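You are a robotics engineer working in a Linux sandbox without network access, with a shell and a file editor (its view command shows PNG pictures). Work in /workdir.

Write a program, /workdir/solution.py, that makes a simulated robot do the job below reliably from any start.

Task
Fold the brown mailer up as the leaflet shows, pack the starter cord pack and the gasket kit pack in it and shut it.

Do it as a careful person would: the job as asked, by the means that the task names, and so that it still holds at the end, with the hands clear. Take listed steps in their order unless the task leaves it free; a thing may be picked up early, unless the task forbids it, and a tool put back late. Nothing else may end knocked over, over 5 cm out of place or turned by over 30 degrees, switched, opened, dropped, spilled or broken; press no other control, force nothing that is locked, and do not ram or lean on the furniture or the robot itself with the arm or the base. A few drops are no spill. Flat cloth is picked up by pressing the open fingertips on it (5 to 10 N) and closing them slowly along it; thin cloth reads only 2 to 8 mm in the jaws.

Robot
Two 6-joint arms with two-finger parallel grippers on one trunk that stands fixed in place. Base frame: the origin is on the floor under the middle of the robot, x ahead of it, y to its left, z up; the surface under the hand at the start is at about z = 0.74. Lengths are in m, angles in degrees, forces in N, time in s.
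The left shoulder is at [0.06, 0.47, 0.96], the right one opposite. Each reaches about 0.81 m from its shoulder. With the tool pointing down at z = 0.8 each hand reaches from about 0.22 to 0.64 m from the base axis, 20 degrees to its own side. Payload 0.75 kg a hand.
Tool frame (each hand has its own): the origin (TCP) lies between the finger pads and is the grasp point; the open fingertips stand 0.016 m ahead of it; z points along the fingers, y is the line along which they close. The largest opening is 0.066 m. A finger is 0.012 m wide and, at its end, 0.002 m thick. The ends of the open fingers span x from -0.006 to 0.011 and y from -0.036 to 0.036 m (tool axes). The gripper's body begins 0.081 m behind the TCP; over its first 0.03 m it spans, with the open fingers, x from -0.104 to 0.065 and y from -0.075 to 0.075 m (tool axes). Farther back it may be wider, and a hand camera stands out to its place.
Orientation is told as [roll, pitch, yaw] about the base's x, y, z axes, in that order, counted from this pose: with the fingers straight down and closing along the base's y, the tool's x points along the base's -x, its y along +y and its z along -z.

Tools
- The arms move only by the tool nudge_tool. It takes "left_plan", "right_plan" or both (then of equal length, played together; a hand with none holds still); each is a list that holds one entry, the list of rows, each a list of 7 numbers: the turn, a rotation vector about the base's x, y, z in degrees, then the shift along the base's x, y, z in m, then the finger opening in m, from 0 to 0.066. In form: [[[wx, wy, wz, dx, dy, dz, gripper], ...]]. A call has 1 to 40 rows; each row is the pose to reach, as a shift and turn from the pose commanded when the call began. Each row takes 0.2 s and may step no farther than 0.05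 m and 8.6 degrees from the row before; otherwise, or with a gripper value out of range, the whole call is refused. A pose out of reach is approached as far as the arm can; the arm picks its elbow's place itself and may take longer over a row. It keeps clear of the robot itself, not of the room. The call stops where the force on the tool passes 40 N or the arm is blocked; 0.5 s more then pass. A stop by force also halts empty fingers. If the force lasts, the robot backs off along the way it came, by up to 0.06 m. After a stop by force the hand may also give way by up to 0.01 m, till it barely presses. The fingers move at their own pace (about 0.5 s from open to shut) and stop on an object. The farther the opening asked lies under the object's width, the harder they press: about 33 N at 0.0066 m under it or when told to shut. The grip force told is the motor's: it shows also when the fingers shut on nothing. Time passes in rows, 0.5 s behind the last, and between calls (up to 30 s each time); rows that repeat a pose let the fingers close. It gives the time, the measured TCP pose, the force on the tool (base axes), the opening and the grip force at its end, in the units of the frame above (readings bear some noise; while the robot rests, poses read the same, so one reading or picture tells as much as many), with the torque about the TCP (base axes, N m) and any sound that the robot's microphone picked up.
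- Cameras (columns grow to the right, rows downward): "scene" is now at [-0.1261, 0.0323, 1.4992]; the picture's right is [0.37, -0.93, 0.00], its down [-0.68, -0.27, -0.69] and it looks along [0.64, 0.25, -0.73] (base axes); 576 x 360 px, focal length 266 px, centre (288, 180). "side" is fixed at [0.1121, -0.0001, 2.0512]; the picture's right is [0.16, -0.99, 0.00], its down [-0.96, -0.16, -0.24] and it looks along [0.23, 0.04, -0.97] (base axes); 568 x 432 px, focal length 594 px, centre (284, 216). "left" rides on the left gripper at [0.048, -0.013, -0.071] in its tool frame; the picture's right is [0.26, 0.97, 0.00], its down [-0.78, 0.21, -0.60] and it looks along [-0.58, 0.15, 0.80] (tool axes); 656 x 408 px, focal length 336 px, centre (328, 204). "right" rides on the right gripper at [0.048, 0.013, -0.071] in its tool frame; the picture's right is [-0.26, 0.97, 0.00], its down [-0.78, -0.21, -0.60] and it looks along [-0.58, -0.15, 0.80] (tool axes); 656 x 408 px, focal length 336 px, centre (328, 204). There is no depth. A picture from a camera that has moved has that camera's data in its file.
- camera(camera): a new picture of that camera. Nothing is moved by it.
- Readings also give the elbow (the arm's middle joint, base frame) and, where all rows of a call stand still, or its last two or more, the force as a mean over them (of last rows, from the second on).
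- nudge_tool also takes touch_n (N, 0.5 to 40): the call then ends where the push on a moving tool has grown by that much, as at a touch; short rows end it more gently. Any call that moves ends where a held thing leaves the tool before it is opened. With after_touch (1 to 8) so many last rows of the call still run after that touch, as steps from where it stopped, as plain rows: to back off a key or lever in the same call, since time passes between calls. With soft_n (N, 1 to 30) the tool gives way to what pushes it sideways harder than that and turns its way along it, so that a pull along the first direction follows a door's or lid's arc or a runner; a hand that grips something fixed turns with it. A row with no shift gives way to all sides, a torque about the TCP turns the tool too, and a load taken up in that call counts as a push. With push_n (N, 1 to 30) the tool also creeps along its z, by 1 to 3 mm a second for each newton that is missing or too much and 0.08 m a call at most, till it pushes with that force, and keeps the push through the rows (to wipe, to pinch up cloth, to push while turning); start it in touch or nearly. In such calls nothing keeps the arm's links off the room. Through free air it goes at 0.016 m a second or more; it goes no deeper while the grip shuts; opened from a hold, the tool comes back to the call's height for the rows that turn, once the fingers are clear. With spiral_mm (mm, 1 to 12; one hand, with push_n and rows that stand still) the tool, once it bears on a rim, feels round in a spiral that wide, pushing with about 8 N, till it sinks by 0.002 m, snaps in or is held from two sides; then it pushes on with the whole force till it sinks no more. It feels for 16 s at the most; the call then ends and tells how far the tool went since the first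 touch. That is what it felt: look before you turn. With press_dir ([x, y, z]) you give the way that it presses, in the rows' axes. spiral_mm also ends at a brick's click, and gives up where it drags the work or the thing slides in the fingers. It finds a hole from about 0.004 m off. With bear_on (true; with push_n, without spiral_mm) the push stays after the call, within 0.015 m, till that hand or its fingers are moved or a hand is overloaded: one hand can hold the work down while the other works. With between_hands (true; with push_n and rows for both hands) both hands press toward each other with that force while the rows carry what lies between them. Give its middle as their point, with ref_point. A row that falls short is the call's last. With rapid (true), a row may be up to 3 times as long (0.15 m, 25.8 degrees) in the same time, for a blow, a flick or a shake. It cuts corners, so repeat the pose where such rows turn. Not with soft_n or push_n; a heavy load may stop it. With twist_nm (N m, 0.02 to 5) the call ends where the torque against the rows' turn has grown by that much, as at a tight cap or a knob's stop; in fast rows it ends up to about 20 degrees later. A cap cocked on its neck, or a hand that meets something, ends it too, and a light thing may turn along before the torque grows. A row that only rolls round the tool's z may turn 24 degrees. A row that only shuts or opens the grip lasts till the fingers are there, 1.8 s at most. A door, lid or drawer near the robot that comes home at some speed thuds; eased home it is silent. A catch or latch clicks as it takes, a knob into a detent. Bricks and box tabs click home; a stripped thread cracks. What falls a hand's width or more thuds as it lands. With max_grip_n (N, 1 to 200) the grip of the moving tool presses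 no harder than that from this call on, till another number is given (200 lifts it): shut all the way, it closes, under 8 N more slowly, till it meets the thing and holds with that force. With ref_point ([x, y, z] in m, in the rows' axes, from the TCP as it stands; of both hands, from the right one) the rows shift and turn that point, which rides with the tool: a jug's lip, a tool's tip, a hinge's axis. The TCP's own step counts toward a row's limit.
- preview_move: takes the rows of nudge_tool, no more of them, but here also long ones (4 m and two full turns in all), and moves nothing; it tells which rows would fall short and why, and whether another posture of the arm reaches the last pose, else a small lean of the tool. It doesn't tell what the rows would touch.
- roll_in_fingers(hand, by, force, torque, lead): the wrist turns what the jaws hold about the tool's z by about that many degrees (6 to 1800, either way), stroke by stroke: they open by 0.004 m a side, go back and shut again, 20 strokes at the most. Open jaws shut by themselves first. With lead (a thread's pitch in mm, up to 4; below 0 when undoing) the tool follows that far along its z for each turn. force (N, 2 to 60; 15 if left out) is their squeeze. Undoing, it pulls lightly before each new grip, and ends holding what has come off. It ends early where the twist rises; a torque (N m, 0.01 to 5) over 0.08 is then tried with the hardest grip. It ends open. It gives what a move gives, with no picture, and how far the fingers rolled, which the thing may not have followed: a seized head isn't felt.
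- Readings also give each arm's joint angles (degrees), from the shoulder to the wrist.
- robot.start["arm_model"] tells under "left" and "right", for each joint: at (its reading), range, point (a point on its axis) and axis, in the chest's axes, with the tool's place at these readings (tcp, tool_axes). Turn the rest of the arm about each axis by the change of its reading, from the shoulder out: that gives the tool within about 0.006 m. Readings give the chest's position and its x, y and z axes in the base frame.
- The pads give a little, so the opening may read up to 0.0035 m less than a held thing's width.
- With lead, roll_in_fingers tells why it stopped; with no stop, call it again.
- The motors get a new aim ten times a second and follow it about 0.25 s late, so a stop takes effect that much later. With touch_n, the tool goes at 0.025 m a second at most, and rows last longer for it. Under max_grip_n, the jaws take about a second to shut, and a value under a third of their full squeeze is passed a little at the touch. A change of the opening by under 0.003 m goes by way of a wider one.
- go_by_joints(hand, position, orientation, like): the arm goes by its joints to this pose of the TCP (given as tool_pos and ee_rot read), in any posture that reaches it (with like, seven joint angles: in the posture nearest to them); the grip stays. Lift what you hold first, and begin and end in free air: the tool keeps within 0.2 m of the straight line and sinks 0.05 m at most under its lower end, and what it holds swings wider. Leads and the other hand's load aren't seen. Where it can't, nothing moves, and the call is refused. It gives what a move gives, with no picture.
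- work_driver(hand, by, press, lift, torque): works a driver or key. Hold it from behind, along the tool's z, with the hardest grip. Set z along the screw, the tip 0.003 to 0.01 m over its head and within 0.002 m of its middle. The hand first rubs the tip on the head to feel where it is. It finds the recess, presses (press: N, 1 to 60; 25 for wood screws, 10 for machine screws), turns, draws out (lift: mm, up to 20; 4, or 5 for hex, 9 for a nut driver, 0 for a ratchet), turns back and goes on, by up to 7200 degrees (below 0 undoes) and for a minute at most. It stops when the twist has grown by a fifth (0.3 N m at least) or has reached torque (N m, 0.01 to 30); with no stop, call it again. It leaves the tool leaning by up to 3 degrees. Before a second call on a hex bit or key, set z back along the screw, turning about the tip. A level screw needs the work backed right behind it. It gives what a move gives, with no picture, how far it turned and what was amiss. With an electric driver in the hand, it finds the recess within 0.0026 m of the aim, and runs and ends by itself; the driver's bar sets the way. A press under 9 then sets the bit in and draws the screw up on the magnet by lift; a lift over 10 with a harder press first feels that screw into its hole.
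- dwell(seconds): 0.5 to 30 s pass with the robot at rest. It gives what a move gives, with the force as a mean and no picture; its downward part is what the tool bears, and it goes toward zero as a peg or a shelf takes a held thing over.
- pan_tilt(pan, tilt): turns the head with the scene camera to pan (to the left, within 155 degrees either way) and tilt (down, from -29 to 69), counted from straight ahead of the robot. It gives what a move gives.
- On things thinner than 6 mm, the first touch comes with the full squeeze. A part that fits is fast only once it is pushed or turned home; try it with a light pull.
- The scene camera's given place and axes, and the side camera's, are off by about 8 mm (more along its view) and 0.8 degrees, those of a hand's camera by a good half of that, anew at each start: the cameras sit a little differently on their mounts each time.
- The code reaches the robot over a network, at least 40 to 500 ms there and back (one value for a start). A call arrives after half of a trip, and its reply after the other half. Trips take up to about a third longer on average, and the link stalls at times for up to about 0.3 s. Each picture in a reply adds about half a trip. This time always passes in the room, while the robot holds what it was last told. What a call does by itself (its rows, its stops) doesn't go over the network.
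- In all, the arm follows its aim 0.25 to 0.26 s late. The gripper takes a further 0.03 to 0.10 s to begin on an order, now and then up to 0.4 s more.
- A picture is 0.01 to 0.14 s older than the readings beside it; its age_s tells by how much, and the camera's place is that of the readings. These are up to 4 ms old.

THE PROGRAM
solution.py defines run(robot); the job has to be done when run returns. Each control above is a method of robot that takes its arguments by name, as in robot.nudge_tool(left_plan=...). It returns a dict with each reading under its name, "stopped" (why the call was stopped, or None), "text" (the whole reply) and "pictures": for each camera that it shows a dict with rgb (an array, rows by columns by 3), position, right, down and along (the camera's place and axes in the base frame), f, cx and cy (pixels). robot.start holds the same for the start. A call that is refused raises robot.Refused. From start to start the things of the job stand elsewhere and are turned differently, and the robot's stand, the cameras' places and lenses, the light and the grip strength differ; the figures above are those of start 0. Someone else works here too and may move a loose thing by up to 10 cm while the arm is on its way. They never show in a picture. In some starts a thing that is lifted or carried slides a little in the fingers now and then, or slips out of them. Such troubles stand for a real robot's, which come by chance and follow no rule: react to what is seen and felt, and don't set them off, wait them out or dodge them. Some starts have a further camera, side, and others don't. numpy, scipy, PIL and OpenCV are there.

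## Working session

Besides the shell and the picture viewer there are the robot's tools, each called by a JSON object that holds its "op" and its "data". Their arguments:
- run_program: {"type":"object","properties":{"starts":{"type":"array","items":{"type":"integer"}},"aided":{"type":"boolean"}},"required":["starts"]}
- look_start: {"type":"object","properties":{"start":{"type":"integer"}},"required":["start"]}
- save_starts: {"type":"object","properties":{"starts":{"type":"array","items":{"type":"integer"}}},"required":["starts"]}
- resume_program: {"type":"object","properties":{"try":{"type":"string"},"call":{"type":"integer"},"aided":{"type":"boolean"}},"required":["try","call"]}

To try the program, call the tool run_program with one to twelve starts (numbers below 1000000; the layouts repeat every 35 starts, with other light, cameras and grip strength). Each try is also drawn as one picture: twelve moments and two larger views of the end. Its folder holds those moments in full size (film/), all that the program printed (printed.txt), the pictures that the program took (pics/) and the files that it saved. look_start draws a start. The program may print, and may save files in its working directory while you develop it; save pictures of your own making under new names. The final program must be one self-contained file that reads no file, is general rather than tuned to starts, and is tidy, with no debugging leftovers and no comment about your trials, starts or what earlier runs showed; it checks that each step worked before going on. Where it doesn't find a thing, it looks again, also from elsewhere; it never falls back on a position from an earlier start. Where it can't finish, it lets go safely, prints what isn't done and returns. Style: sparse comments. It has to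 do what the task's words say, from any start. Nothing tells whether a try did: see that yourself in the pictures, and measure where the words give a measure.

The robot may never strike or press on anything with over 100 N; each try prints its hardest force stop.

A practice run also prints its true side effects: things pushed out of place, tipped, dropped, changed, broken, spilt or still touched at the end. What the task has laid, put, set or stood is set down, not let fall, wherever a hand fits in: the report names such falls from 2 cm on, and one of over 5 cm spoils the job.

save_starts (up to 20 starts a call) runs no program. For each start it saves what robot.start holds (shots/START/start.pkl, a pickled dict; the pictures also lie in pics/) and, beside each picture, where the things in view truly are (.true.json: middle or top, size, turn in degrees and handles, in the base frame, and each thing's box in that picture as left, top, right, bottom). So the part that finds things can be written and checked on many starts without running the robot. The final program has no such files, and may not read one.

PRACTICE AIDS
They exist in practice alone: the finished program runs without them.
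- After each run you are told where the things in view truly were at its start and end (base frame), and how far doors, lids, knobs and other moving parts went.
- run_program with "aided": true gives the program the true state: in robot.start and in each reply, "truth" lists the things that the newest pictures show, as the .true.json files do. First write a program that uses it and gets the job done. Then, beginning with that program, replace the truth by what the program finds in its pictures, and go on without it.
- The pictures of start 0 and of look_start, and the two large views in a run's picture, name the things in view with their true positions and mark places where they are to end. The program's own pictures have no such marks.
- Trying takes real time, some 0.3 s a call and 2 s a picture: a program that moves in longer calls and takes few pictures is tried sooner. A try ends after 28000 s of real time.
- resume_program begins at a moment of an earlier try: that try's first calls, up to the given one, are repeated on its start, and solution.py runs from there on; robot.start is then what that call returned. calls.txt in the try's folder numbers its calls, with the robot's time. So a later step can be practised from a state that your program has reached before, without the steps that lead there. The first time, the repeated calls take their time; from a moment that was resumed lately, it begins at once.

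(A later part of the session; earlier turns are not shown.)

{"op": "run_program", "data": {"starts": [15,8,17,11,12,10,0,1,20,31,32,6], "aided": true}}

```text
start 15: the program ran to its end; ended at 116 s after 51 calls; force stops 0; side effects: none; picture: runs/062_start15/film.png
truly, at the start (base frame, m): brown mailer middle [0.295, 0.172, 0.741], turned -102.0 degrees; starter cord pack middle [0.457, 0.436, 0.749], turned -151.0 degrees; brown mailer inside top [0.299, 0.171, 0.743], turned -102.0 degrees; gasket kit pack middle [0.466, -0.096, 0.749], turned 81.0 degrees; brown mailer right outer wall middle [0.269, 0.049, 0.741], turned to -0.0 degrees (shut 90.0, open 0.0); brown mailer right wall top middle [0.262, 0.015, 0.741], turned to 0.0 degrees (shut 90.0, open 0.0); brown mailer right inner wall middle [0.254, -0.018, 0.741], turned to 0.0 degrees (shut 90.0, open 0.0); brown mailer right back ear middle [0.356, 0.041, 0.741], turned to 0.0 degrees (shut 90.0, open 0.0); brown mailer right front ear middle [0.186, 0.077, 0.741], turned to -0.0 degrees (shut 90.0, open 0.0); brown mailer right lid wing middle [0.444, 0.032, 0.741], turned to 0.0 degrees (shut 90.0, open 0.0); brown mailer back wall middle [0.381, 0.153, 0.741], turned to -0.0 degrees (shut 90.0, open 0.0); brown mailer left inner wall middle [0.335, 0.362, 0.741], turned to 0.0 degrees (shut 90.0, open 0.0); brown mailer front wall middle [0.209, 0.19, 0.741], turned to 0.0 degrees (shut 90.0, open 0.0); brown mailer left wall top middle [0.328, 0.328, 0.741], turned to 0.0 degrees (shut 90.0, open 0.0); brown mailer lid middle [0.466, 0.135, 0.741], turned to -0.0 degrees (shut 90.0, open 0.0); brown mailer left outer wall middle [0.321, 0.294, 0.741], turned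 to -0.0 degrees (shut 90.0, open 0.0)
truly, at the end (base frame, m): brown mailer middle [0.295, 0.172, 0.741], turned -102.0 degrees; starter cord pack middle [0.457, 0.436, 0.749], turned -151.0 degrees; brown mailer inside top [0.299, 0.171, 0.743], turned -102.0 degrees; gasket kit pack middle [0.466, -0.096, 0.749], turned 81.0 degrees; brown mailer left outer wall middle [0.321, 0.294, 0.741], turned to -0.0 degrees (shut 90.0, open 0.0); brown mailer left wall top middle [0.328, 0.328, 0.741], turned to 0.0 degrees (shut 90.0, open 0.0); brown mailer left back ear middle [0.404, 0.266, 0.741], turned to 0.0 degrees (shut 90.0, open 0.0); brown mailer left inner wall middle [0.335, 0.362, 0.741], turned to 0.0 degrees (shut 90.0, open 0.0); brown mailer left front ear middle [0.234, 0.302, 0.741], turned to -0.0 degrees (shut 90.0, open 0.0); brown mailer back wall middle [0.381, 0.153, 0.741], turned to -0.0 degrees (shut 90.0, open 0.0); brown mailer left lid wing middle [0.488, 0.238, 0.741], turned to 0.0 degrees (shut 90.0, open 0.0); brown mailer front wall middle [0.209, 0.19, 0.741], turned to 0.0 degrees (shut 90.0, open 0.0); brown mailer lid middle [0.466, 0.135, 0.741], turned to -0.0 degrees (shut 90.0, open 0.0); brown mailer right back ear middle [0.356, 0.041, 0.741], turned to 0.0 degrees (shut 90.0, open 0.0); brown mailer right outer wall middle [0.269, 0.049, 0.741], turned to -0.0 degrees (shut 90.0, open 0.0); brown mailer tuck flap middle [0.546, 0.118, 0.741], turned to -0.0 degrees (shut 90.0, open 0.0)
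truly, parts that move: brown mailer right outer wall turns from 90 (shut) to 0 (open) degrees: -0 at the start, -0 to -0 on the way, -0 at the end; brown mailer right wall top turns from 90 (shut) to 0 (open) degrees: 0 at the start, 0 to 0 on the way, 0 at the end; brown mailer right inner wall turns from 90 (shut) to 0 (open) degrees: 0 at the start, 0 to 0 on the way, 0 at the end; brown mailer right back ear turns from 90 (shut) to 0 (open) degrees: 0 at the start, 0 to 0 on the way, 0 at the end; brown mailer right front ear turns from 90 (shut) to 0 (open) degrees: -0 at the start, -0 to -0 on the way, -0 at the end; brown mailer right lid wing turns from 90 (shut) to 0 (open) degrees: 0 at the start, 0 to 0 on the way, 0 at the end; brown mailer back wall turns from 90 (shut) to 0 (open) degrees: -0 at the start, -0 to -0 on the way, -0 at the end; brown mailer left inner wall turns from 90 (shut) to 0 (open) degrees: 0 at the start, 0 to 0 on the way, 0 at the end

start 8: the program ran to its end; ended at 132 s after 55 calls; force stops 0; side effects: none; picture: runs/062_start8/film.png
truly, at the start (base frame, m): brown mailer middle [0.357, 0.003, 0.741], turned -51.0 degrees; starter cord pack middle [0.529, 0.333, 0.749], turned -154.0 degrees; brown mailer inside top [0.36, 0.006, 0.743], turned -51.0 degrees; gasket kit pack middle [0.384, -0.287, 0.749], turned -1.0 degrees; brown mailer right front ear middle [0.361, -0.141, 0.741], turned to -0.0 degrees (shut 90.0, open 0.0); brown mailer front wall middle [0.288, -0.051, 0.741], turned to 0.0 degrees (shut 90.0, open 0.0); brown mailer left back ear middle [0.353, 0.147, 0.741], turned to 0.0 degrees (shut 90.0, open 0.0); brown mailer right outer wall middle [0.435, -0.094, 0.741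], turned to -0.0 degrees (shut 90.0, open 0.0); brown mailer left outer wall middle [0.279, 0.101, 0.741], turned to -0.0 degrees (shut 90.0, open 0.0); brown mailer left wall top middle [0.257, 0.128, 0.741], turned to 0.0 degrees (shut 90.0, open 0.0); brown mailer right wall top middle [0.457, -0.121, 0.741], turned to 0.0 degrees (shut 90.0, open 0.0); brown mailer left inner wall middle [0.235, 0.155, 0.741], turned to 0.0 degrees (shut 90.0, open 0.0); brown mailer back wall middle [0.426, 0.058, 0.741], turned to -0.0 degrees (shut 90.0, open 0.0); brown mailer left lid wing middle [0.427, 0.195, 0.741], turned to 0.0 degrees (shut 90.0, open 0.0); brown mailer right inner wall middle [0.478, -0.148, 0.741], turned to 0.0 degrees (shut 90.0, open 0.0); brown mailer left front ear middle [0.217, 0.039, 0.741], turned to -0.0 degrees (shut 90.0, open 0.0)
truly, at the end (base frame, m): brown mailer middle [0.357, 0.003, 0.741], turned -51.0 degrees; starter cord pack middle [0.529, 0.333, 0.749], turned -154.0 degrees; brown mailer inside top [0.36, 0.006, 0.743], turned -51.0 degrees; gasket kit pack middle [0.384, -0.287, 0.749], turned -1.0 degrees; brown mailer left lid wing middle [0.427, 0.195, 0.741], turned to 0.0 degrees (shut 90.0, open 0.0); brown mailer left back ear middle [0.353, 0.147, 0.741], turned to 0.0 degrees (shut 90.0, open 0.0); brown mailer right front ear middle [0.361, -0.141, 0.741], turned to -0.0 degrees (shut 90.0, open 0.0); brown mailer left inner wall middle [0.235, 0.155, 0.741], turned to 0.0 degrees (shut 90.0, open 0.0); brown mailer left wall top middle [0.257, 0.128, 0.741], turned to 0.0 degrees (shut 90.0, open 0.0); brown mailer right inner wall middle [0.478, -0.148, 0.741], turned to 0.0 degrees (shut 90.0, open 0.0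); brown mailer left outer wall middle [0.279, 0.101, 0.741], turned to -0.0 degrees (shut 90.0, open 0.0); brown mailer right wall top middle [0.457, -0.121, 0.741], turned to 0.0 degrees (shut 90.0, open 0.0); brown mailer right outer wall middle [0.435, -0.094, 0.741], turned to -0.0 degrees (shut 90.0, open 0.0); brown mailer lid middle [0.493, 0.112, 0.741], turned to -0.0 degrees (shut 90.0, open 0.0); brown mailer tuck flap middle [0.558, 0.164, 0.741], turned to -0.0 degrees (shut 90.0, open 0.0); brown mailer back wall middle [0.426, 0.058, 0.741], turned to -0.0 degrees (shut 90.0, open 0.0)
truly, parts that move: brown mailer right front ear turns from 90 (shut) to 0 (open) degrees: -0 at the start, -0 to -0 on the way, -0 at the end; brown mailer front wall turns from 90 (shut) to 0 (open) degrees: 0 at the start, 0 to 0 on the way, 0 at the end; brown mailer left back ear turns from 90 (shut) to 0 (open) degrees: 0 at the start, 0 to 0 on the way, 0 at the end; brown mailer right outer wall turns from 90 (shut) to 0 (open) degrees: -0 at the start, -0 to -0 on the way, -0 at the end; brown mailer left outer wall turns from 90 (shut) to 0 (open) degrees: -0 at the start, -0 to -0 on the way, -0 at the end; brown mailer left wall top turns from 90 (shut) to 0 (open) degrees: 0 at the start, 0 to 0 on the way, 0 at the end; brown mailer right wall top turns from 90 (shut) to 0 (open) degrees: 0 at the start, 0 to 0 on the way, 0 at the end; brown mailer left inner wall turns from 90 (shut) to 0 (open) degrees: 0 at the start, 0 to 0 on the way, 0 at the end

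start 17: the program ran to its end; ended at 117 s after 52 calls; force stops 0; side effects: none; picture: runs/062_start17/film.png
truly, at the start (base frame, m): brown mailer middle [0.292, -0.048, 0.741], turned -87.0 degrees; starter cord pack middle [0.353, 0.34, 0.749], turned 175.0 degrees; brown mailer inside top [0.296, -0.048, 0.743], turned -87.0 degrees; gasket kit pack middle [0.443, -0.237, 0.749], turned -179.0 degrees; brown mailer right outer wall middle [0.299, -0.173, 0.741], turned to -0.0 degrees (shut 90.0, open 0.0); brown mailer right back ear middle [0.385, -0.158, 0.741], turned to 0.0 degrees (shut 90.0, open 0.0); brown mailer right wall top middle [0.301, -0.207, 0.741], turned to 0.0 degrees (shut 90.0, open 0.0); brown mailer right inner wall middle [0.303, -0.242, 0.741], turned to 0.0 degrees (shut 90.0, open 0.0); brown mailer right front ear middle [0.212, -0.167, 0.741], turned to -0.0 degrees (shut 90.0, open 0.0); brown mailer back wall middle [0.38, -0.043, 0.741], turned to -0.0 degrees (shut 90.0, open 0.0); brown mailer front wall middle [0.205, -0.053, 0.741], turned to 0.0 degrees (shut 90.0, open 0.0); brown mailer right lid wing middle [0.473, -0.143, 0.741], turned to 0.0 degrees (shut 90.0, open 0.0); brown mailer left wall top middle [0.283, 0.112, 0.741], turned to 0.0 degrees (shut 90.0, open 0.0); brown mailer left inner wall middle [0.281, 0.146, 0.741], turned to 0.0 degrees (shut 90.0, open 0.0); brown mailer lid middle [0.466, -0.038, 0.741], turned to -0.0 degrees (shut 90.0, open 0.0); brown mailer left outer wall middle [0.285, 0.077, 0.741], turned to -0.0 degrees (shut 90.0, open 0.0)
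truly, at the end (base frame, m): brown mailer middle [0.292, -0.048, 0.741], turned -87.0 degrees; starter cord pack middle [0.353, 0.34, 0.749], turned 175.0 degrees; brown mailer inside top [0.296, -0.048, 0.743], turned -87.0 degrees; gasket kit pack middle [0.443, -0.237, 0.749], turned -179.0 degrees; brown mailer right inner wall middle [0.303, -0.242, 0.741], turned to 0.0 degrees (shut 90.0, open 0.0); brown mailer right wall top middle [0.301, -0.207, 0.741], turned to 0.0 degrees (shut 90.0, open 0.0); brown mailer right outer wall middle [0.299, -0.173, 0.741], turned to -0.0 degrees (shut 90.0, open 0.0); brown mailer right back ear middle [0.385, -0.158, 0.741], turned to 0.0 degrees (shut 90.0, open 0.0); brown mailer left inner wall middle [0.281, 0.146, 0.741], turned to 0.0 degrees (shut 90.0, open 0.0); brown mailer right front ear middle [0.212, -0.167, 0.741], turned to -0.0 degrees (shut 90.0, open 0.0); brown mailer right lid wing middle [0.473, -0.143, 0.741], turned to 0.0 degrees (shut 90.0, open 0.0); brown mailer left wall top middle [0.283, 0.112, 0.741], turned to 0.0 degrees (shut 90.0, open 0.0); brown mailer left back ear middle [0.372, 0.072, 0.741], turned to 0.0 degrees (shut 90.0, open 0.0); brown mailer left outer wall middle [0.285, 0.077, 0.741], turned to -0.0 degrees (shut 90.0, open 0.0); brown mailer back wall middle [0.38, -0.043, 0.741], turned to -0.0 degrees (shut 90.0, open 0.0); brown mailer left lid wing middle [0.461, 0.067, 0.741], turned to 0.0 degrees (shut 90.0, open 0.0)
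truly, parts that move: brown mailer right outer wall turns from 90 (shut) to 0 (open) degrees: -0 at the start, -0 to -0 on the way, -0 at the end; brown mailer right back ear turns from 90 (shut) to 0 (open) degrees: 0 at the start, 0 to 0 on the way, 0 at the end; brown mailer right wall top turns from 90 (shut) to 0 (open) degrees: 0 at the start, 0 to 0 on the way, 0 at the end; brown mailer right inner wall turns from 90 (shut) to 0 (open) degrees: 0 at the start, 0 to 0 on the way, 0 at the end; brown mailer right front ear turns from 90 (shut) to 0 (open) degrees: -0 at the start, -0 to -0 on the way, -0 at the end; brown mailer back wall turns from 90 (shut) to 0 (open) degrees: -0 at the start, -0 to -0 on the way, -0 at the end; brown mailer front wall turns from 90 (shut) to 0 (open) degrees: 0 at the start, 0 to 0 on the way, 0 at the end; brown mailer right lid wing turns from 90 (shut) to 0 (open) degrees: 0 at the start, 0 to 0 on the way, 0 at the end

start 11: the program ran to its end; ended at 116 s after 55 calls; force stops 0; side effects: none; picture: runs/062_start11/film.png
truly, at the start (base frame, m): brown mailer middle [0.375, 0.126, 0.741], turned -129.0 degrees; starter cord pack middle [0.436, 0.475, 0.749], turned 180.0 degrees; brown mailer inside top [0.378, 0.124, 0.743], turned -129.0 degrees; gasket kit pack middle [0.459, -0.276, 0.749], turned -50.0 degrees; brown mailer left inner wall middle [0.498, 0.277, 0.741], turned to 0.0 degrees (shut 90.0, open 0.0); brown mailer left front ear middle [0.381, 0.27, 0.741], turned to -0.0 degrees (shut 90.0, open 0.0); brown mailer left wall top middle [0.477, 0.25, 0.741], turned to 0.0 degrees (shut 90.0, open 0.0); brown mailer left outer wall middle [0.455, 0.223, 0.741],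 turned to -0.0 degrees (shut 90.0, open 0.0); brown mailer right inner wall middle [0.252, -0.024, 0.741], turned to 0.0 degrees (shut 90.0, open 0.0); brown mailer right wall top middle [0.274, 0.003, 0.741], turned to 0.0 degrees (shut 90.0, open 0.0); brown mailer left back ear middle [0.515, 0.16, 0.741], turned to 0.0 degrees (shut 90.0, open 0.0); brown mailer right outer wall middle [0.296, 0.03, 0.741], turned to -0.0 degrees (shut 90.0, open 0.0); brown mailer right back ear middle [0.37, -0.017, 0.741], turned to 0.0 degrees (shut 90.0, open 0.0); brown mailer front wall middle [0.308, 0.182, 0.741], turned to 0.0 degrees (shut 90.0, open 0.0); brown mailer right lid wing middle [0.444, -0.066, 0.741], turned to 0.0 degrees (shut 90.0, open 0.0); brown mailer right front ear middle [0.236, 0.092, 0.741], turned to -0.0 degrees (shut 90.0, open 0.0)
truly, at the end (base frame, m): brown mailer middle [0.375, 0.126, 0.741], turned -129.0 degrees; starter cord pack middle [0.436, 0.475, 0.749], turned 180.0 degrees; brown mailer inside top [0.378, 0.124, 0.743], turned -129.0 degrees; gasket kit pack middle [0.459, -0.276, 0.749], turned -50.0 degrees; brown mailer left front ear middle [0.381, 0.27, 0.741], turned to -0.0 degrees (shut 90.0, open 0.0); brown mailer front wall middle [0.308, 0.182, 0.741], turned to 0.0 degrees (shut 90.0, open 0.0); brown mailer left outer wall middle [0.455, 0.223, 0.741], turned to -0.0 degrees (shut 90.0, open 0.0); brown mailer left wall top middle [0.477, 0.25, 0.741], turned to 0.0 degrees (shut 90.0, open 0.0); brown mailer left inner wall middle [0.498, 0.277, 0.741], turned to 0.0 degrees (shut 90.0, open 0.0); brown mailer left back ear middle [0.515, 0.16, 0.741], turned to 0.0 degrees (shut 90.0, open 0.0); brown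 mailer right front ear middle [0.236, 0.092, 0.741], turned to -0.0 degrees (shut 90.0, open 0.0); brown mailer back wall middle [0.444, 0.071, 0.741], turned to -0.0 degrees (shut 90.0, open 0.0); brown mailer right lid wing middle [0.444, -0.066, 0.741], turned to 0.0 degrees (shut 90.0, open 0.0); brown mailer right outer wall middle [0.296, 0.03, 0.741], turned to -0.0 degrees (shut 90.0, open 0.0); brown mailer right back ear middle [0.37, -0.017, 0.741], turned to 0.0 degrees (shut 90.0, open 0.0); brown mailer right inner wall middle [0.252, -0.024, 0.741], turned to 0.0 degrees (shut 90.0, open 0.0)
truly, parts that move: brown mailer left inner wall turns from 90 (shut) to 0 (open) degrees: 0 at the start, 0 to 0 on the way, 0 at the end; brown mailer left front ear turns from 90 (shut) to 0 (open) degrees: -0 at the start, -0 to -0 on the way, -0 at the end; brown mailer left wall top turns from 90 (shut) to 0 (open) degrees: 0 at the start, 0 to 0 on the way, 0 at the end; brown mailer left outer wall turns from 90 (shut) to 0 (open) degrees: -0 at the start, -0 to -0 on the way, -0 at the end; brown mailer right inner wall turns from 90 (shut) to 0 (open) degrees: 0 at the start, 0 to 0 on the way, 0 at the end; brown mailer right wall top turns from 90 (shut) to 0 (open) degrees: 0 at the start, 0 to 0 on the way, 0 at the end; brown mailer left back ear turns from 90 (shut) to 0 (open) degrees: 0 at the start, 0 to 0 on the way, 0 at the end; brown mailer right outer wall turns from 90 (shut) to 0 (open) degrees: -0 at the start, -0 to -0 on the way, -0 at the end

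start 12: the program ran to its end; ended at 95 s after 51 calls; force stops 0; side effects: none; picture: runs/062_start12/film.png
truly, at the start (base frame, m): brown mailer middle [0.304, 0.128, 0.741], turned -60.0 degrees; starter cord pack middle [0.411, 0.549, 0.749], turned 107.0 degrees; brown mailer inside top [0.308, 0.13, 0.743], turned -60.0 degrees; gasket kit pack middle [0.516, -0.208, 0.749], turned 25.0 degrees; brown mailer left back ear middle [0.321, 0.271, 0.741], turned to 0.0 degrees (shut 90.0, open 0.0); brown mailer left lid wing middle [0.403, 0.307, 0.741], turned to 0.0 degrees (shut 90.0, open 0.0); brown mailer left inner wall middle [0.207, 0.296, 0.741], turned to 0.0 degrees (shut 90.0, open 0.0); brown mailer left wall top middle [0.224, 0.266, 0.741], turned to 0.0 degrees (shut 90.0, open 0.0); brown mailer left outer wall middle [0.242, 0.236, 0.741], turned to -0.0 degrees (shut 90.0, open 0.0); brown mailer back wall middle [0.381, 0.173, 0.741], turned to -0.0 degrees (shut 90.0, open 0.0); brown mailer lid middle [0.455, 0.216, 0.741], turned to -0.0 degrees (shut 90.0, open 0.0); brown mailer left front ear middle [0.172, 0.184, 0.741], turned to -0.0 degrees (shut 90.0, open 0.0); brown mailer tuck flap middle [0.527, 0.258, 0.741], turned to -0.0 degrees (shut 90.0, open 0.0); brown mailer front wall middle [0.229, 0.084, 0.741], turned to 0.0 degrees (shut 90.0, open 0.0); brown mailer right lid wing middle [0.509, 0.125, 0.741], turned to 0.0 degrees (shut 90.0, open 0.0); brown mailer right back ear middle [0.437, 0.072, 0.741], turned to 0.0 degrees (shut 90.0, open 0.0)
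truly, at the end (base frame, m): brown mailer middle [0.304, 0.128, 0.741], turned -60.0 degrees; starter cord pack middle [0.411, 0.549, 0.749], turned 107.0 degrees; brown mailer inside top [0.308, 0.13, 0.743], turned -60.0 degrees; gasket kit pack middle [0.516, -0.208, 0.749], turned 25.0 degrees; brown mailer left back ear middle [0.321, 0.271, 0.741], turned to 0.0 degrees (shut 90.0, open 0.0); brown mailer left lid wing middle [0.403, 0.307, 0.741], turned to 0.0 degrees (shut 90.0, open 0.0); brown mailer left outer wall middle [0.242, 0.236, 0.741], turned to -0.0 degrees (shut 90.0, open 0.0); brown mailer back wall middle [0.381, 0.173, 0.741], turned to -0.0 degrees (shut 90.0, open 0.0); brown mailer left wall top middle [0.224, 0.266, 0.741], turned to 0.0 degrees (shut 90.0, open 0.0); brown mailer lid middle [0.455, 0.216, 0.741], turned to -0.0 degrees (shut 90.0, open 0.0); brown mailer left inner wall middle [0.207, 0.296, 0.741], turned to 0.0 degrees (shut 90.0, open 0.0); brown mailer tuck flap middle [0.527, 0.258, 0.741], turned to -0.0 degrees (shut 90.0, open 0.0); brown mailer left front ear middle [0.172, 0.184, 0.741], turned to -0.0 degrees (shut 90.0, open 0.0); brown mailer right lid wing middle [0.509, 0.125, 0.741], turned to 0.0 degrees (shut 90.0, open 0.0); brown mailer right back ear middle [0.437, 0.072, 0.741], turned to 0.0 degrees (shut 90.0, open 0.0); brown mailer front wall middle [0.229, 0.084, 0.741], turned to 0.0 degrees (shut 90.0, open 0.0)
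truly, parts that move: brown mailer left back ear turns from 90 (shut) to 0 (open) degrees: 0 at the start, 0 to 0 on the way, 0 at the end; brown mailer left lid wing turns from 90 (shut) to 0 (open) degrees: 0 at the start, 0 to 0 on the way, 0 at the end; brown mailer left inner wall turns from 90 (shut) to 0 (open) degrees: 0 at the start, 0 to 0 on the way, 0 at the end; brown mailer left wall top turns from 90 (shut) to 0 (open) degrees: 0 at the start, 0 to 0 on the way, 0 at the end; brown mailer left outer wall turns from 90 (shut) to 0 (open) degrees: -0 at the start, -0 to -0 on the way, -0 at the end; brown mailer back wall turns from 90 (shut) to 0 (open) degrees: -0 at the start, -0 to -0 on the way, -0 at the end; brown mailer lid turns from 90 (shut) to 0 (open) degrees: -0 at the start, -0 to -0 on the way, -0 at the end; brown mailer left front ear turns from 90 (shut) to 0 (open) degrees: -0 at the start, -0 to -0 on the way, -0 at the end

start 10: the program ran to its end; ended at 119 s after 56 calls; force stops 0; side effects: none; picture: runs/062_start10/film.png
truly, at the start (base frame, m): brown mailer middle [0.358, 0.099, 0.741], turned -89.0 degrees; starter cord pack middle [0.381, 0.411, 0.749], turned 150.0 degrees; brown mailer inside top [0.362, 0.099, 0.743], turned -89.0 degrees; gasket kit pack middle [0.405, -0.231, 0.749], turned -14.0 degrees; brown mailer left inner wall middle [0.353, 0.293, 0.741], turned to 0.0 degrees (shut 90.0, open 0.0); brown mailer left wall top middle [0.354, 0.258, 0.741], turned to 0.0 degrees (shut 90.0, open 0.0); brown mailer left outer wall middle [0.355, 0.224, 0.741], turned to -0.0 degrees (shut 90.0, open 0.0); brown mailer left back ear middle [0.442, 0.216, 0.741], turned to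 0.0 degrees (shut 90.0, open 0.0); brown mailer left front ear middle [0.269, 0.211, 0.741], turned to -0.0 degrees (shut 90.0, open 0.0); brown mailer left lid wing middle [0.53, 0.208, 0.741], turned to 0.0 degrees (shut 90.0, open 0.0); brown mailer back wall middle [0.446, 0.101, 0.741], turned to -0.0 degrees (shut 90.0, open 0.0); brown mailer front wall middle [0.27, 0.096, 0.741], turned to 0.0 degrees (shut 90.0, open 0.0); brown mailer lid middle [0.532, 0.103, 0.741], turned to -0.0 degrees (shut 90.0, open 0.0); brown mailer right front ear middle [0.274, -0.018, 0.741], turned to -0.0 degrees (shut 90.0, open 0.0); brown mailer right outer wall middle [0.361, -0.026, 0.741], turned to -0.0 degrees (shut 90.0, open 0.0); brown mailer right wall top middle [0.362, -0.061, 0.741], turned to 0.0 degrees (shut 90.0, open 0.0)
truly, at the end (base frame, m): brown mailer middle [0.358, 0.099, 0.741], turned -89.0 degrees; starter cord pack middle [0.381, 0.411, 0.749], turned 150.0 degrees; brown mailer inside top [0.362, 0.099, 0.743], turned -89.0 degrees; gasket kit pack middle [0.405, -0.231, 0.749], turned -14.0 degrees; brown mailer left inner wall middle [0.353, 0.293, 0.741], turned to 0.0 degrees (shut 90.0, open 0.0); brown mailer left wall top middle [0.354, 0.258, 0.741], turned to 0.0 degrees (shut 90.0, open 0.0); brown mailer left outer wall middle [0.355, 0.224, 0.741], turned to -0.0 degrees (shut 90.0, open 0.0); brown mailer left back ear middle [0.442, 0.216, 0.741], turned to 0.0 degrees (shut 90.0, open 0.0); brown mailer left front ear middle [0.269, 0.211, 0.741], turned to -0.0 degrees (shut 90.0, open 0.0); brown mailer left lid wing middle [0.53, 0.208, 0.741], turned to 0.0 degrees (shut 90.0, open 0.0); brown mailer right inner wall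 middle [0.363, -0.096, 0.741], turned to 0.0 degrees (shut 90.0, open 0.0); brown mailer back wall middle [0.446, 0.101, 0.741], turned to -0.0 degrees (shut 90.0, open 0.0); brown mailer front wall middle [0.27, 0.096, 0.741], turned to 0.0 degrees (shut 90.0, open 0.0); brown mailer right wall top middle [0.362, -0.061, 0.741], turned to 0.0 degrees (shut 90.0, open 0.0); brown mailer lid middle [0.532, 0.103, 0.741], turned to -0.0 degrees (shut 90.0, open 0.0); brown mailer right outer wall middle [0.361, -0.026, 0.741], turned to -0.0 degrees (shut 90.0, open 0.0)
truly, parts that move: brown mailer left inner wall turns from 90 (shut) to 0 (open) degrees: 0 at the start, 0 to 0 on the way, 0 at the end; brown mailer left wall top turns from 90 (shut) to 0 (open) degrees: 0 at the start, 0 to 0 on the way, 0 at the end; brown mailer left outer wall turns from 90 (shut) to 0 (open) degrees: -0 at the start, -0 to -0 on the way, -0 at the end; brown mailer left back ear turns from 90 (shut) to 0 (open) degrees: 0 at the start, 0 to 0 on the way, 0 at the end; brown mailer left front ear turns from 90 (shut) to 0 (open) degrees: -0 at the start, -0 to -0 on the way, -0 at the end; brown mailer left lid wing turns from 90 (shut) to 0 (open) degrees: 0 at the start, 0 to 0 on the way, 0 at the end; brown mailer back wall turns from 90 (shut) to 0 (open) degrees: -0 at the start, -0 to -0 on the way, -0 at the end; brown mailer front wall turns from 90 (shut) to 0 (open) degrees: 0 at the start, 0 to 0 on the way, 0 at the end

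start 0: the program ran to its end; ended at 113 s after 54 calls; force stops 0; side effects: none; picture: runs/062_start0/film.png
truly, at the start (base frame, m): brown mailer middle [0.335, -0.009, 0.741], turned -92.0 degrees; starter cord pack middle [0.386, 0.281, 0.749], turned 69.0 degrees; brown mailer inside top [0.339, -0.009, 0.743], turned -92.0 degrees; gasket kit pack middle [0.473, -0.213, 0.749], turned 4.0 degrees; brown mailer left inner wall middle [0.341, 0.185, 0.741], turned to 0.0 degrees (shut 90.0, open 0.0); brown mailer left wall top middle [0.34, 0.151, 0.741], turned to 0.0 degrees (shut 90.0, open 0.0); brown mailer right outer wall middle [0.331, -0.134, 0.741], turned to -0.0 degrees (shut 90.0, open 0.0); brown mailer left outer wall middle [0.339, 0.116, 0.741], turned to -0.0 degrees (shut 90.0, open 0.0); brown mailer right wall top middle [0.33, -0.169, 0.741], turned to 0.0 degrees (shut 90.0, open 0.0); brown mailer left back ear middle [0.425, 0.103, 0.741], turned to 0.0 degrees (shut 90.0, open 0.0); brown mailer right back ear middle [0.418, -0.127, 0.741], turned to 0.0 degrees (shut 90.0, open 0.0); brown mailer right front ear middle [0.245, -0.121, 0.741], turned to -0.0 degrees (shut 90.0, open 0.0); brown mailer right inner wall middle [0.329, -0.203, 0.741], turned to 0.0 degrees (shut 90.0, open 0.0); brown mailer left front ear middle [0.252, 0.109, 0.741], turned to -0.0 degrees (shut 90.0, open 0.0); brown mailer back wall middle [0.423, -0.012, 0.741], turned to -0.0 degrees (shut 90.0, open 0.0); brown mailer front wall middle [0.247, -0.006, 0.741], turned to 0.0 degrees (shut 90.0, open 0.0)
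truly, at the end (base frame, m): brown mailer middle [0.335, -0.009, 0.741], turned -92.0 degrees; starter cord pack middle [0.386, 0.281, 0.749], turned 69.0 degrees; brown mailer inside top [0.339, -0.009, 0.743], turned -92.0 degrees; gasket kit pack middle [0.473, -0.213, 0.749], turned 4.0 degrees; brown mailer right inner wall middle [0.329, -0.203, 0.741], turned to 0.0 degrees (shut 90.0, open 0.0); brown mailer right wall top middle [0.33, -0.169, 0.741], turned to 0.0 degrees (shut 90.0, open 0.0); brown mailer left inner wall middle [0.341, 0.185, 0.741], turned to 0.0 degrees (shut 90.0, open 0.0); brown mailer left wall top middle [0.34, 0.151, 0.741], turned to 0.0 degrees (shut 90.0, open 0.0); brown mailer right outer wall middle [0.331, -0.134, 0.741], turned to -0.0 degrees (shut 90.0, open 0.0); brown mailer right back ear middle [0.418, -0.127, 0.741], turned to 0.0 degrees (shut 90.0, open 0.0); brown mailer left outer wall middle [0.339, 0.116, 0.741], turned to -0.0 degrees (shut 90.0, open 0.0); brown mailer right front ear middle [0.245, -0.121, 0.741], turned to -0.0 degrees (shut 90.0, open 0.0); brown mailer left back ear middle [0.425, 0.103, 0.741], turned to 0.0 degrees (shut 90.0, open 0.0); brown mailer left front ear middle [0.252, 0.109, 0.741], turned to -0.0 degrees (shut 90.0, open 0.0); brown mailer right lid wing middle [0.506, -0.12, 0.741], turned to 0.0 degrees (shut 90.0, open 0.0); brown mailer left lid wing middle [0.513, 0.091, 0.741], turned to 0.0 degrees (shut 90.0, open 0.0)
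truly, parts that move: brown mailer left inner wall turns from 90 (shut) to 0 (open) degrees: 0 at the start, 0 to 0 on the way, 0 at the end; brown mailer left wall top turns from 90 (shut) to 0 (open) degrees: 0 at the start, 0 to 0 on the way, 0 at the end; brown mailer right outer wall turns from 90 (shut) to 0 (open) degrees: -0 at the start, -0 to -0 on the way, -0 at the end; brown mailer left outer wall turns from 90 (shut) to 0 (open) degrees: -0 at the start, -0 to -0 on the way, -0 at the end; brown mailer right wall top turns from 90 (shut) to 0 (open) degrees: 0 at the start, 0 to 0 on the way, 0 at the end; brown mailer left back ear turns from 90 (shut) to 0 (open) degrees: 0 at the start, 0 to 0 on the way, 0 at the end; brown mailer right back ear turns from 90 (shut) to 0 (open) degrees: 0 at the start, 0 to 0 on the way, 0 at the end; brown mailer right front ear turns from 90 (shut) to 0 (open) degrees: -0 at the start, -0 to -0 on the way, -0 at the end

start 1: the program ran to its end; ended at 103 s after 52 calls; force stops 0; side effects: none; picture: runs/062_start1/film.png
truly, at the start (base frame, m): brown mailer middle [0.288, -0.07, 0.741], turned -105.0 degrees; starter cord pack middle [0.418, 0.347, 0.749], turned -73.0 degrees; brown mailer inside top [0.292, -0.071, 0.743], turned -105.0 degrees; gasket kit pack middle [0.406, -0.336, 0.749], turned -106.0 degrees; brown mailer left wall top middle [0.329, 0.084, 0.741], turned to 0.0 degrees (shut 90.0, open 0.0); brown mailer left outer wall middle [0.32, 0.051, 0.741], turned to -0.0 degrees (shut 90.0, open 0.0); brown mailer left inner wall middle [0.338, 0.117, 0.741], turned to 0.0 degrees (shut 90.0, open 0.0); brown mailer left back ear middle [0.401, 0.019,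 0.741], turned to 0.0 degrees (shut 90.0, open 0.0); brown mailer left front ear middle [0.234, 0.063, 0.741], turned to -0.0 degrees (shut 90.0, open 0.0); brown mailer left lid wing middle [0.484, -0.013, 0.741], turned to 0.0 degrees (shut 90.0, open 0.0); brown mailer back wall middle [0.373, -0.093, 0.741], turned to -0.0 degrees (shut 90.0, open 0.0); brown mailer front wall middle [0.203, -0.048, 0.741], turned to 0.0 degrees (shut 90.0, open 0.0); brown mailer right back ear middle [0.342, -0.204, 0.741], turned to 0.0 degrees (shut 90.0, open 0.0); brown mailer right outer wall middle [0.256, -0.191, 0.741], turned to -0.0 degrees (shut 90.0, open 0.0); brown mailer right wall top middle [0.247, -0.225, 0.741], turned to 0.0 degrees (shut 90.0, open 0.0); brown mailer lid middle [0.457, -0.115, 0.741], turned to -0.0 degrees (shut 90.0, open 0.0)
truly, at the end (base frame, m): brown mailer middle [0.288, -0.07, 0.741], turned -105.0 degrees; starter cord pack middle [0.418, 0.347, 0.749], turned -73.0 degrees; brown mailer inside top [0.292, -0.071, 0.743], turned -105.0 degrees; gasket kit pack middle [0.406, -0.336, 0.749], turned -106.0 degrees; brown mailer right back ear middle [0.342, -0.204, 0.741], turned to 0.0 degrees (shut 90.0, open 0.0); brown mailer right lid wing middle [0.43, -0.217, 0.741], turned to 0.0 degrees (shut 90.0, open 0.0); brown mailer right inner wall middle [0.238, -0.258, 0.741], turned to 0.0 degrees (shut 90.0, open 0.0); brown mailer right wall top middle [0.247, -0.225, 0.741], turned to 0.0 degrees (shut 90.0, open 0.0); brown mailer right outer wall middle [0.256, -0.191, 0.741], turned to -0.0 degrees (shut 90.0, open 0.0); brown mailer left inner wall middle [0.338, 0.117, 0.741], turned to 0.0 degrees (shut 90.0, open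 0.0); brown mailer back wall middle [0.373, -0.093, 0.741], turned to -0.0 degrees (shut 90.0, open 0.0); brown mailer lid middle [0.457, -0.115, 0.741], turned to -0.0 degrees (shut 90.0, open 0.0); brown mailer left wall top middle [0.329, 0.084, 0.741], turned to 0.0 degrees (shut 90.0, open 0.0); brown mailer right front ear middle [0.175, -0.159, 0.741], turned to -0.0 degrees (shut 90.0, open 0.0); brown mailer tuck flap middle [0.537, -0.136, 0.741], turned to -0.0 degrees (shut 90.0, open 0.0); brown mailer left outer wall middle [0.32, 0.051, 0.741], turned to -0.0 degrees (shut 90.0, open 0.0)
truly, parts that move: brown mailer left wall top turns from 90 (shut) to 0 (open) degrees: 0 at the start, 0 to 0 on the way, 0 at the end; brown mailer left outer wall turns from 90 (shut) to 0 (open) degrees: -0 at the start, -0 to -0 on the way, -0 at the end; brown mailer left inner wall turns from 90 (shut) to 0 (open) degrees: 0 at the start, 0 to 0 on the way, 0 at the end; brown mailer left back ear turns from 90 (shut) to 0 (open) degrees: 0 at the start, 0 to 0 on the way, 0 at the end; brown mailer left front ear turns from 90 (shut) to 0 (open) degrees: -0 at the start, -0 to -0 on the way, -0 at the end; brown mailer left lid wing turns from 90 (shut) to 0 (open) degrees: 0 at the start, 0 to 0 on the way, 0 at the end; brown mailer back wall turns from 90 (shut) to 0 (open) degrees: -0 at the start, -0 to -0 on the way, -0 at the end; brown mailer front wall turns from 90 (shut) to 0 (open) degrees: 0 at the start, 0 to 0 on the way, 0 at the end

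start 20: the program ran to its end; ended at 116 s after 52 calls; force stops 0; side effects: none; picture: runs/062_start20/film.png
truly, at the start (base frame, m): brown mailer middle [0.335, 0.236, 0.741], turned -112.0 degrees; starter cord pack middle [0.507, 0.418, 0.749], turned -91.0 degrees; brown mailer inside top [0.338, 0.234, 0.743], turned -112.0 degrees; gasket kit pack middle [0.328, -0.175, 0.749], turned 166.0 degrees; brown mailer left inner wall middle [0.407, 0.416, 0.741], turned to 0.0 degrees (shut 90.0, open 0.0); brown mailer left wall top middle [0.394, 0.384, 0.741], turned to 0.0 degrees (shut 90.0, open 0.0); brown mailer right inner wall middle [0.263, 0.056, 0.741], turned to 0.0 degrees (shut 90.0, open 0.0); brown mailer left front ear middle [0.297, 0.375, 0.741], turned to -0.0 degrees (shut 90.0, open 0.0); brown mailer left outer wall middle [0.381, 0.352, 0.741], turned to -0.0 degrees (shut 90.0, open 0.0); brown mailer right wall top middle [0.275, 0.087, 0.741], turned to 0.0 degrees (shut 90.0, open 0.0); brown mailer right outer wall middle [0.288, 0.12, 0.741], turned to -0.0 degrees (shut 90.0, open 0.0); brown mailer right back ear middle [0.373, 0.097, 0.741], turned to 0.0 degrees (shut 90.0, open 0.0); brown mailer left back ear middle [0.458, 0.31, 0.741], turned to 0.0 degrees (shut 90.0, open 0.0); brown mailer right front ear middle [0.212, 0.161, 0.741], turned to -0.0 degrees (shut 90.0, open 0.0); brown mailer right lid wing middle [0.458, 0.073, 0.741], turned to 0.0 degrees (shut 90.0, open 0.0); brown mailer front wall middle [0.253, 0.268, 0.741], turned to 0.0 degrees (shut 90.0, open 0.0)
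truly, at the end (base frame, m): brown mailer middle [0.335, 0.236, 0.741], turned -112.0 degrees; starter cord pack middle [0.507, 0.418, 0.749], turned -91.0 degrees; brown mailer inside top [0.338, 0.234, 0.743], turned -112.0 degrees; gasket kit pack middle [0.328, -0.175, 0.749], turned 166.0 degrees; brown mailer left outer wall middle [0.381, 0.352, 0.741], turned to -0.0 degrees (shut 90.0, open 0.0); brown mailer front wall middle [0.253, 0.268, 0.741], turned to 0.0 degrees (shut 90.0, open 0.0); brown mailer left front ear middle [0.297, 0.375, 0.741], turned to -0.0 degrees (shut 90.0, open 0.0); brown mailer left wall top middle [0.394, 0.384, 0.741], turned to 0.0 degrees (shut 90.0, open 0.0); brown mailer left back ear middle [0.458, 0.31, 0.741], turned to 0.0 degrees (shut 90.0, open 0.0); brown mailer back wall middle [0.417, 0.203, 0.741], turned to -0.0 degrees (shut 90.0, open 0.0); brown mailer left inner wall middle [0.407, 0.416, 0.741], turned to 0.0 degrees (shut 90.0, open 0.0); brown mailer right outer wall middle [0.288, 0.12, 0.741], turned to -0.0 degrees (shut 90.0, open 0.0); brown mailer left lid wing middle [0.536, 0.269, 0.741], turned to 0.0 degrees (shut 90.0, open 0.0); brown mailer lid middle [0.497, 0.171, 0.741], turned to -0.0 degrees (shut 90.0, open 0.0); brown mailer right front ear middle [0.212, 0.161, 0.741], turned to -0.0 degrees (shut 90.0, open 0.0); brown mailer right back ear middle [0.373, 0.097, 0.741], turned to 0.0 degrees (shut 90.0, open 0.0)
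truly, parts that move: brown mailer left inner wall turns from 90 (shut) to 0 (open) degrees: 0 at the start, 0 to 0 on the way, 0 at the end; brown mailer left wall top turns from 90 (shut) to 0 (open) degrees: 0 at the start, 0 to 0 on the way, 0 at the end; brown mailer right inner wall turns from 90 (shut) to 0 (open) degrees: 0 at the start, 0 to 0 on the way, 0 at the end; brown mailer left front ear turns from 90 (shut) to 0 (open) degrees: -0 at the start, -0 to -0 on the way, -0 at the end; brown mailer left outer wall turns from 90 (shut) to 0 (open) degrees: -0 at the start, -0 to -0 on the way, -0 at the end; brown mailer right wall top turns from 90 (shut) to 0 (open) degrees: 0 at the start, 0 to 0 on the way, 0 at the end; brown mailer right outer wall turns from 90 (shut) to 0 (open) degrees: -0 at the start, -0 to -0 on the way, -0 at the end; brown mailer right back ear turns from 90 (shut) to 0 (open) degrees: 0 at the start, 0 to 0 on the way, 0 at the end

start 31: the program ran to its end; ended at 125 s after 54 calls; force stops 0; side effects: none; picture: runs/062_start31/film.png
truly, at the start (base frame, m): brown mailer middle [0.253, 0.016, 0.741], turned -73.0 degrees; starter cord pack middle [0.307, 0.353, 0.749], turned -42.0 degrees; brown mailer inside top [0.257, 0.017, 0.743], turned -73.0 degrees; gasket kit pack middle [0.477, -0.286, 0.749], turned 38.0 degrees; brown mailer right wall top middle [0.299, -0.137, 0.741], turned to 0.0 degrees (shut 90.0, open 0.0); brown mailer right outer wall middle [0.289, -0.103, 0.741], turned to -0.0 degrees (shut 90.0, open 0.0); brown mailer right inner wall middle [0.309, -0.17, 0.741], turned to 0.0 degrees (shut 90.0, open 0.0); brown mailer right back ear middle [0.369, -0.069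, 0.741], turned to 0.0 degrees (shut 90.0, open 0.0); brown mailer left lid wing middle [0.39, 0.167, 0.741], turned to 0.0 degrees (shut 90.0, open 0.0); brown mailer right front ear middle [0.203, -0.119, 0.741], turned to -0.0 degrees (shut 90.0, open 0.0); brown mailer right lid wing middle [0.451, -0.034, 0.741], turned to 0.0 degrees (shut 90.0, open 0.0); brown mailer left back ear middle [0.303, 0.151, 0.741], turned to 0.0 degrees (shut 90.0, open 0.0); brown mailer back wall middle [0.338, 0.042, 0.741], turned to -0.0 degrees (shut 90.0, open 0.0); brown mailer front wall middle [0.169, -0.009, 0.741], turned to 0.0 degrees (shut 90.0, open 0.0); brown mailer lid middle [0.42, 0.066, 0.741], turned to -0.0 degrees (shut 90.0, open 0.0); brown mailer left inner wall middle [0.197, 0.202, 0.741], turned to 0.0 degrees (shut 90.0, open 0.0)
truly, at the end (base frame, m): brown mailer middle [0.253, 0.016, 0.741], turned -73.0 degrees; starter cord pack middle [0.307, 0.353, 0.749], turned -42.0 degrees; brown mailer inside top [0.257, 0.017, 0.743], turned -73.0 degrees; gasket kit pack middle [0.477, -0.286, 0.749], turned 38.0 degrees; brown mailer right inner wall middle [0.309, -0.17, 0.741], turned to 0.0 degrees (shut 90.0, open 0.0); brown mailer left lid wing middle [0.39, 0.167, 0.741], turned to 0.0 degrees (shut 90.0, open 0.0); brown mailer right wall top middle [0.299, -0.137, 0.741], turned to 0.0 degrees (shut 90.0, open 0.0); brown mailer left back ear middle [0.303, 0.151, 0.741], turned to 0.0 degrees (shut 90.0, open 0.0); brown mailer left inner wall middle [0.197, 0.202, 0.741], turned to 0.0 degrees (shut 90.0, open 0.0); brown mailer right outer wall middle [0.289, -0.103, 0.741], turned to -0.0 degrees (shut 90.0, open 0.0); brown mailer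 left wall top middle [0.207, 0.169, 0.741], turned to 0.0 degrees (shut 90.0, open 0.0); brown mailer left outer wall middle [0.217, 0.136, 0.741], turned to -0.0 degrees (shut 90.0, open 0.0); brown mailer right back ear middle [0.369, -0.069, 0.741], turned to 0.0 degrees (shut 90.0, open 0.0); brown mailer right front ear middle [0.203, -0.119, 0.741], turned to -0.0 degrees (shut 90.0, open 0.0); brown mailer lid middle [0.42, 0.066, 0.741], turned to -0.0 degrees (shut 90.0, open 0.0); brown mailer back wall middle [0.338, 0.042, 0.741], turned to -0.0 degrees (shut 90.0, open 0.0)
truly, parts that move: brown mailer right wall top turns from 90 (shut) to 0 (open) degrees: 0 at the start, 0 to 0 on the way, 0 at the end; brown mailer right outer wall turns from 90 (shut) to 0 (open) degrees: -0 at the start, -0 to -0 on the way, -0 at the end; brown mailer right inner wall turns from 90 (shut) to 0 (open) degrees: 0 at the start, 0 to 0 on the way, 0 at the end; brown mailer right back ear turns from 90 (shut) to 0 (open) degrees: 0 at the start, 0 to 0 on the way, 0 at the end; brown mailer left lid wing turns from 90 (shut) to 0 (open) degrees: 0 at the start, 0 to 0 on the way, 0 at the end; brown mailer right front ear turns from 90 (shut) to 0 (open) degrees: -0 at the start, -0 to -0 on the way, -0 at the end; brown mailer right lid wing turns from 90 (shut) to 0 (open) degrees: 0 at the start, 0 to 0 on the way, 0 at the end; brown mailer left back ear turns from 90 (shut) to 0 (open) degrees: 0 at the start, 0 to 0 on the way, 0 at the end

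start 32: the program ran to its end; ended at 114 s after 54 calls; force stops 0; side effects: none; picture: runs/062_start32/film.png
truly, at the start (base frame, m): brown mailer middle [0.381, -0.068, 0.741], turned -107.0 degrees; starter cord pack middle [0.585, 0.338, 0.749], turned -153.0 degrees; brown mailer inside top [0.385, -0.069, 0.743], turned -107.0 degrees; gasket kit pack middle [0.435, -0.305, 0.749], turned 108.0 degrees; brown mailer right back ear middle [0.431, -0.203, 0.741], turned to 0.0 degrees (shut 90.0, open 0.0); brown mailer right outer wall middle [0.345, -0.187, 0.741], turned to -0.0 degrees (shut 90.0, open 0.0); brown mailer right wall top middle [0.335, -0.221, 0.741], turned to 0.0 degrees (shut 90.0, open 0.0); brown mailer right inner wall middle [0.325, -0.253, 0.741], turned to 0.0 degrees (shut 90.0, open 0.0); brown mailer right lid wing middle [0.518, -0.219, 0.741], turned to 0.0 degrees (shut 90.0, open 0.0); brown mailer back wall middle [0.465, -0.093, 0.741], turned to -0.0 degrees (shut 90.0, open 0.0); brown mailer right front ear middle [0.265, -0.153, 0.741], turned to -0.0 degrees (shut 90.0, open 0.0); brown mailer left front ear middle [0.331, 0.068, 0.741], turned to -0.0 degrees (shut 90.0, open 0.0); brown mailer lid middle [0.548, -0.118, 0.741], turned to -0.0 degrees (shut 90.0, open 0.0); brown mailer left wall top middle [0.427, 0.086, 0.741], turned to 0.0 degrees (shut 90.0, open 0.0); brown mailer left inner wall middle [0.437, 0.118, 0.741], turned to 0.0 degrees (shut 90.0, open 0.0); brown mailer left outer wall middle [0.417, 0.052, 0.741], turned to -0.0 degrees (shut 90.0, open 0.0)
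truly, at the end (base frame, m): brown mailer middle [0.381, -0.068, 0.741], turned -107.0 degrees; starter cord pack middle [0.585, 0.338, 0.749], turned -153.0 degrees; brown mailer inside top [0.385, -0.069, 0.743], turned -107.0 degrees; gasket kit pack middle [0.435, -0.305, 0.749], turned 108.0 degrees; brown mailer right inner wall middle [0.325, -0.253, 0.741], turned to 0.0 degrees (shut 90.0, open 0.0); brown mailer right wall top middle [0.335, -0.221, 0.741], turned to 0.0 degrees (shut 90.0, open 0.0); brown mailer right outer wall middle [0.345, -0.187, 0.741], turned to -0.0 degrees (shut 90.0, open 0.0); brown mailer right back ear middle [0.431, -0.203, 0.741], turned to 0.0 degrees (shut 90.0, open 0.0); brown mailer right front ear middle [0.265, -0.153, 0.741], turned to -0.0 degrees (shut 90.0, open 0.0); brown mailer right lid wing middle [0.518, -0.219, 0.741], turned to 0.0 degrees (shut 90.0, open 0.0); brown mailer left inner wall middle [0.437, 0.118, 0.741], turned to 0.0 degrees (shut 90.0, open 0.0); brown mailer left wall top middle [0.427, 0.086, 0.741], turned to 0.0 degrees (shut 90.0, open 0.0); brown mailer left front ear middle [0.331, 0.068, 0.741], turned to -0.0 degrees (shut 90.0, open 0.0); brown mailer back wall middle [0.465, -0.093, 0.741], turned to -0.0 degrees (shut 90.0, open 0.0); brown mailer left outer wall middle [0.417, 0.052, 0.741], turned to -0.0 degrees (shut 90.0, open 0.0); brown mailer front wall middle [0.297, -0.042, 0.741], turned to 0.0 degrees (shut 90.0, open 0.0)
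truly, parts that move: brown mailer right back ear turns from 90 (shut) to 0 (open) degrees: 0 at the start, 0 to 0 on the way, 0 at the end; brown mailer right outer wall turns from 90 (shut) to 0 (open) degrees: -0 at the start, -0 to -0 on the way, -0 at the end; brown mailer right wall top turns from 90 (shut) to 0 (open) degrees: 0 at the start, 0 to 0 on the way, 0 at the end; brown mailer right inner wall turns from 90 (shut) to 0 (open) degrees: 0 at the start, 0 to 0 on the way, 0 at the end; brown mailer right lid wing turns from 90 (shut) to 0 (open) degrees: 0 at the start, 0 to 0 on the way, 0 at the end; brown mailer back wall turns from 90 (shut) to 0 (open) degrees: -0 at the start, -0 to -0 on the way, -0 at the end; brown mailer right front ear turns from 90 (shut) to 0 (open) degrees: -0 at the start, -0 to -0 on the way, -0 at the end; brown mailer left front ear turns from 90 (shut) to 0 (open) degrees: -0 at the start, -0 to -0 on the way, -0 at the end

start 6: the program ran to its end; ended at 106 s after 52 calls; force stops 0; side effects: none; picture: runs/062_start6/film.png
truly, at the start (base frame, m): brown mailer middle [0.307, -0.008, 0.741], turned -72.0 degrees; starter cord pack middle [0.44, 0.313, 0.749], turned 151.0 degrees; brown mailer inside top [0.311, -0.007, 0.743], turned -72.0 degrees; gasket kit pack middle [0.507, -0.186, 0.749], turned -82.0 degrees; brown mailer left outer wall middle [0.269, 0.111, 0.741], turned to -0.0 degrees (shut 90.0, open 0.0); brown mailer left wall top middle [0.258, 0.144, 0.741], turned to 0.0 degrees (shut 90.0, open 0.0); brown mailer left inner wall middle [0.247, 0.176, 0.741], turned to 0.0 degrees (shut 90.0, open 0.0); brown mailer left front ear middle [0.189, 0.074,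 0.741], turned to -0.0 degrees (shut 90.0, open 0.0); brown mailer left back ear middle [0.354, 0.128, 0.741], turned to 0.0 degrees (shut 90.0, open 0.0); brown mailer front wall middle [0.224, -0.035, 0.741], turned to 0.0 degrees (shut 90.0, open 0.0); brown mailer back wall middle [0.391, 0.019, 0.741], turned to -0.0 degrees (shut 90.0, open 0.0); brown mailer left lid wing middle [0.441, 0.146, 0.741], turned to 0.0 degrees (shut 90.0, open 0.0); brown mailer lid middle [0.473, 0.046, 0.741], turned to -0.0 degrees (shut 90.0, open 0.0); brown mailer right outer wall middle [0.346, -0.127, 0.741], turned to -0.0 degrees (shut 90.0, open 0.0); brown mailer right front ear middle [0.26, -0.144, 0.741], turned to -0.0 degrees (shut 90.0, open 0.0); brown mailer right back ear middle [0.425, -0.091, 0.741], turned to 0.0 degrees (shut 90.0, open 0.0)
truly, at the end (base frame, m): brown mailer middle [0.307, -0.008, 0.741], turned -72.0 degrees; starter cord pack middle [0.44, 0.313, 0.749], turned 151.0 degrees; brown mailer inside top [0.311, -0.007, 0.743], turned -72.0 degrees; gasket kit pack middle [0.507, -0.186, 0.749], turned -82.0 degrees; brown mailer right inner wall middle [0.367, -0.193, 0.741], turned to 0.0 degrees (shut 90.0, open 0.0); brown mailer right wall top middle [0.357, -0.16, 0.741], turned to 0.0 degrees (shut 90.0, open 0.0); brown mailer right outer wall middle [0.346, -0.127, 0.741], turned to -0.0 degrees (shut 90.0, open 0.0); brown mailer left inner wall middle [0.247, 0.176, 0.741], turned to 0.0 degrees (shut 90.0, open 0.0); brown mailer right front ear middle [0.26, -0.144, 0.741], turned to -0.0 degrees (shut 90.0, open 0.0); brown mailer left back ear middle [0.354, 0.128, 0.741], turned to 0.0 degrees (shut 90.0, open 0.0);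 brown mailer left wall top middle [0.258, 0.144, 0.741], turned to 0.0 degrees (shut 90.0, open 0.0); brown mailer left lid wing middle [0.441, 0.146, 0.741], turned to 0.0 degrees (shut 90.0, open 0.0); brown mailer left outer wall middle [0.269, 0.111, 0.741], turned to -0.0 degrees (shut 90.0, open 0.0); brown mailer right back ear middle [0.425, -0.091, 0.741], turned to 0.0 degrees (shut 90.0, open 0.0); brown mailer left front ear middle [0.189, 0.074, 0.741], turned to -0.0 degrees (shut 90.0, open 0.0); brown mailer right lid wing middle [0.506, -0.054, 0.741], turned to 0.0 degrees (shut 90.0, open 0.0)
truly, parts that move: brown mailer left outer wall turns from 90 (shut) to 0 (open) degrees: -0 at the start, -0 to -0 on the way, -0 at the end; brown mailer left wall top turns from 90 (shut) to 0 (open) degrees: 0 at the start, 0 to 0 on the way, 0 at the end; brown mailer left inner wall turns from 90 (shut) to 0 (open) degrees: 0 at the start, 0 to 0 on the way, 0 at the end; brown mailer left front ear turns from 90 (shut) to 0 (open) degrees: -0 at the start, -0 to -0 on the way, -0 at the end; brown mailer left back ear turns from 90 (shut) to 0 (open) degrees: 0 at the start, 0 to 0 on the way, 0 at the end; brown mailer front wall turns from 90 (shut) to 0 (open) degrees: 0 at the start, 0 to 0 on the way, 0 at the end; brown mailer back wall turns from 90 (shut) to 0 (open) degrees: -0 at the start, -0 to -0 on the way, -0 at the end; brown mailer left lid wing turns from 90 (shut) to 0 (open) degrees: 0 at the start, 0 to 0 on the way, 0 at the end
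```

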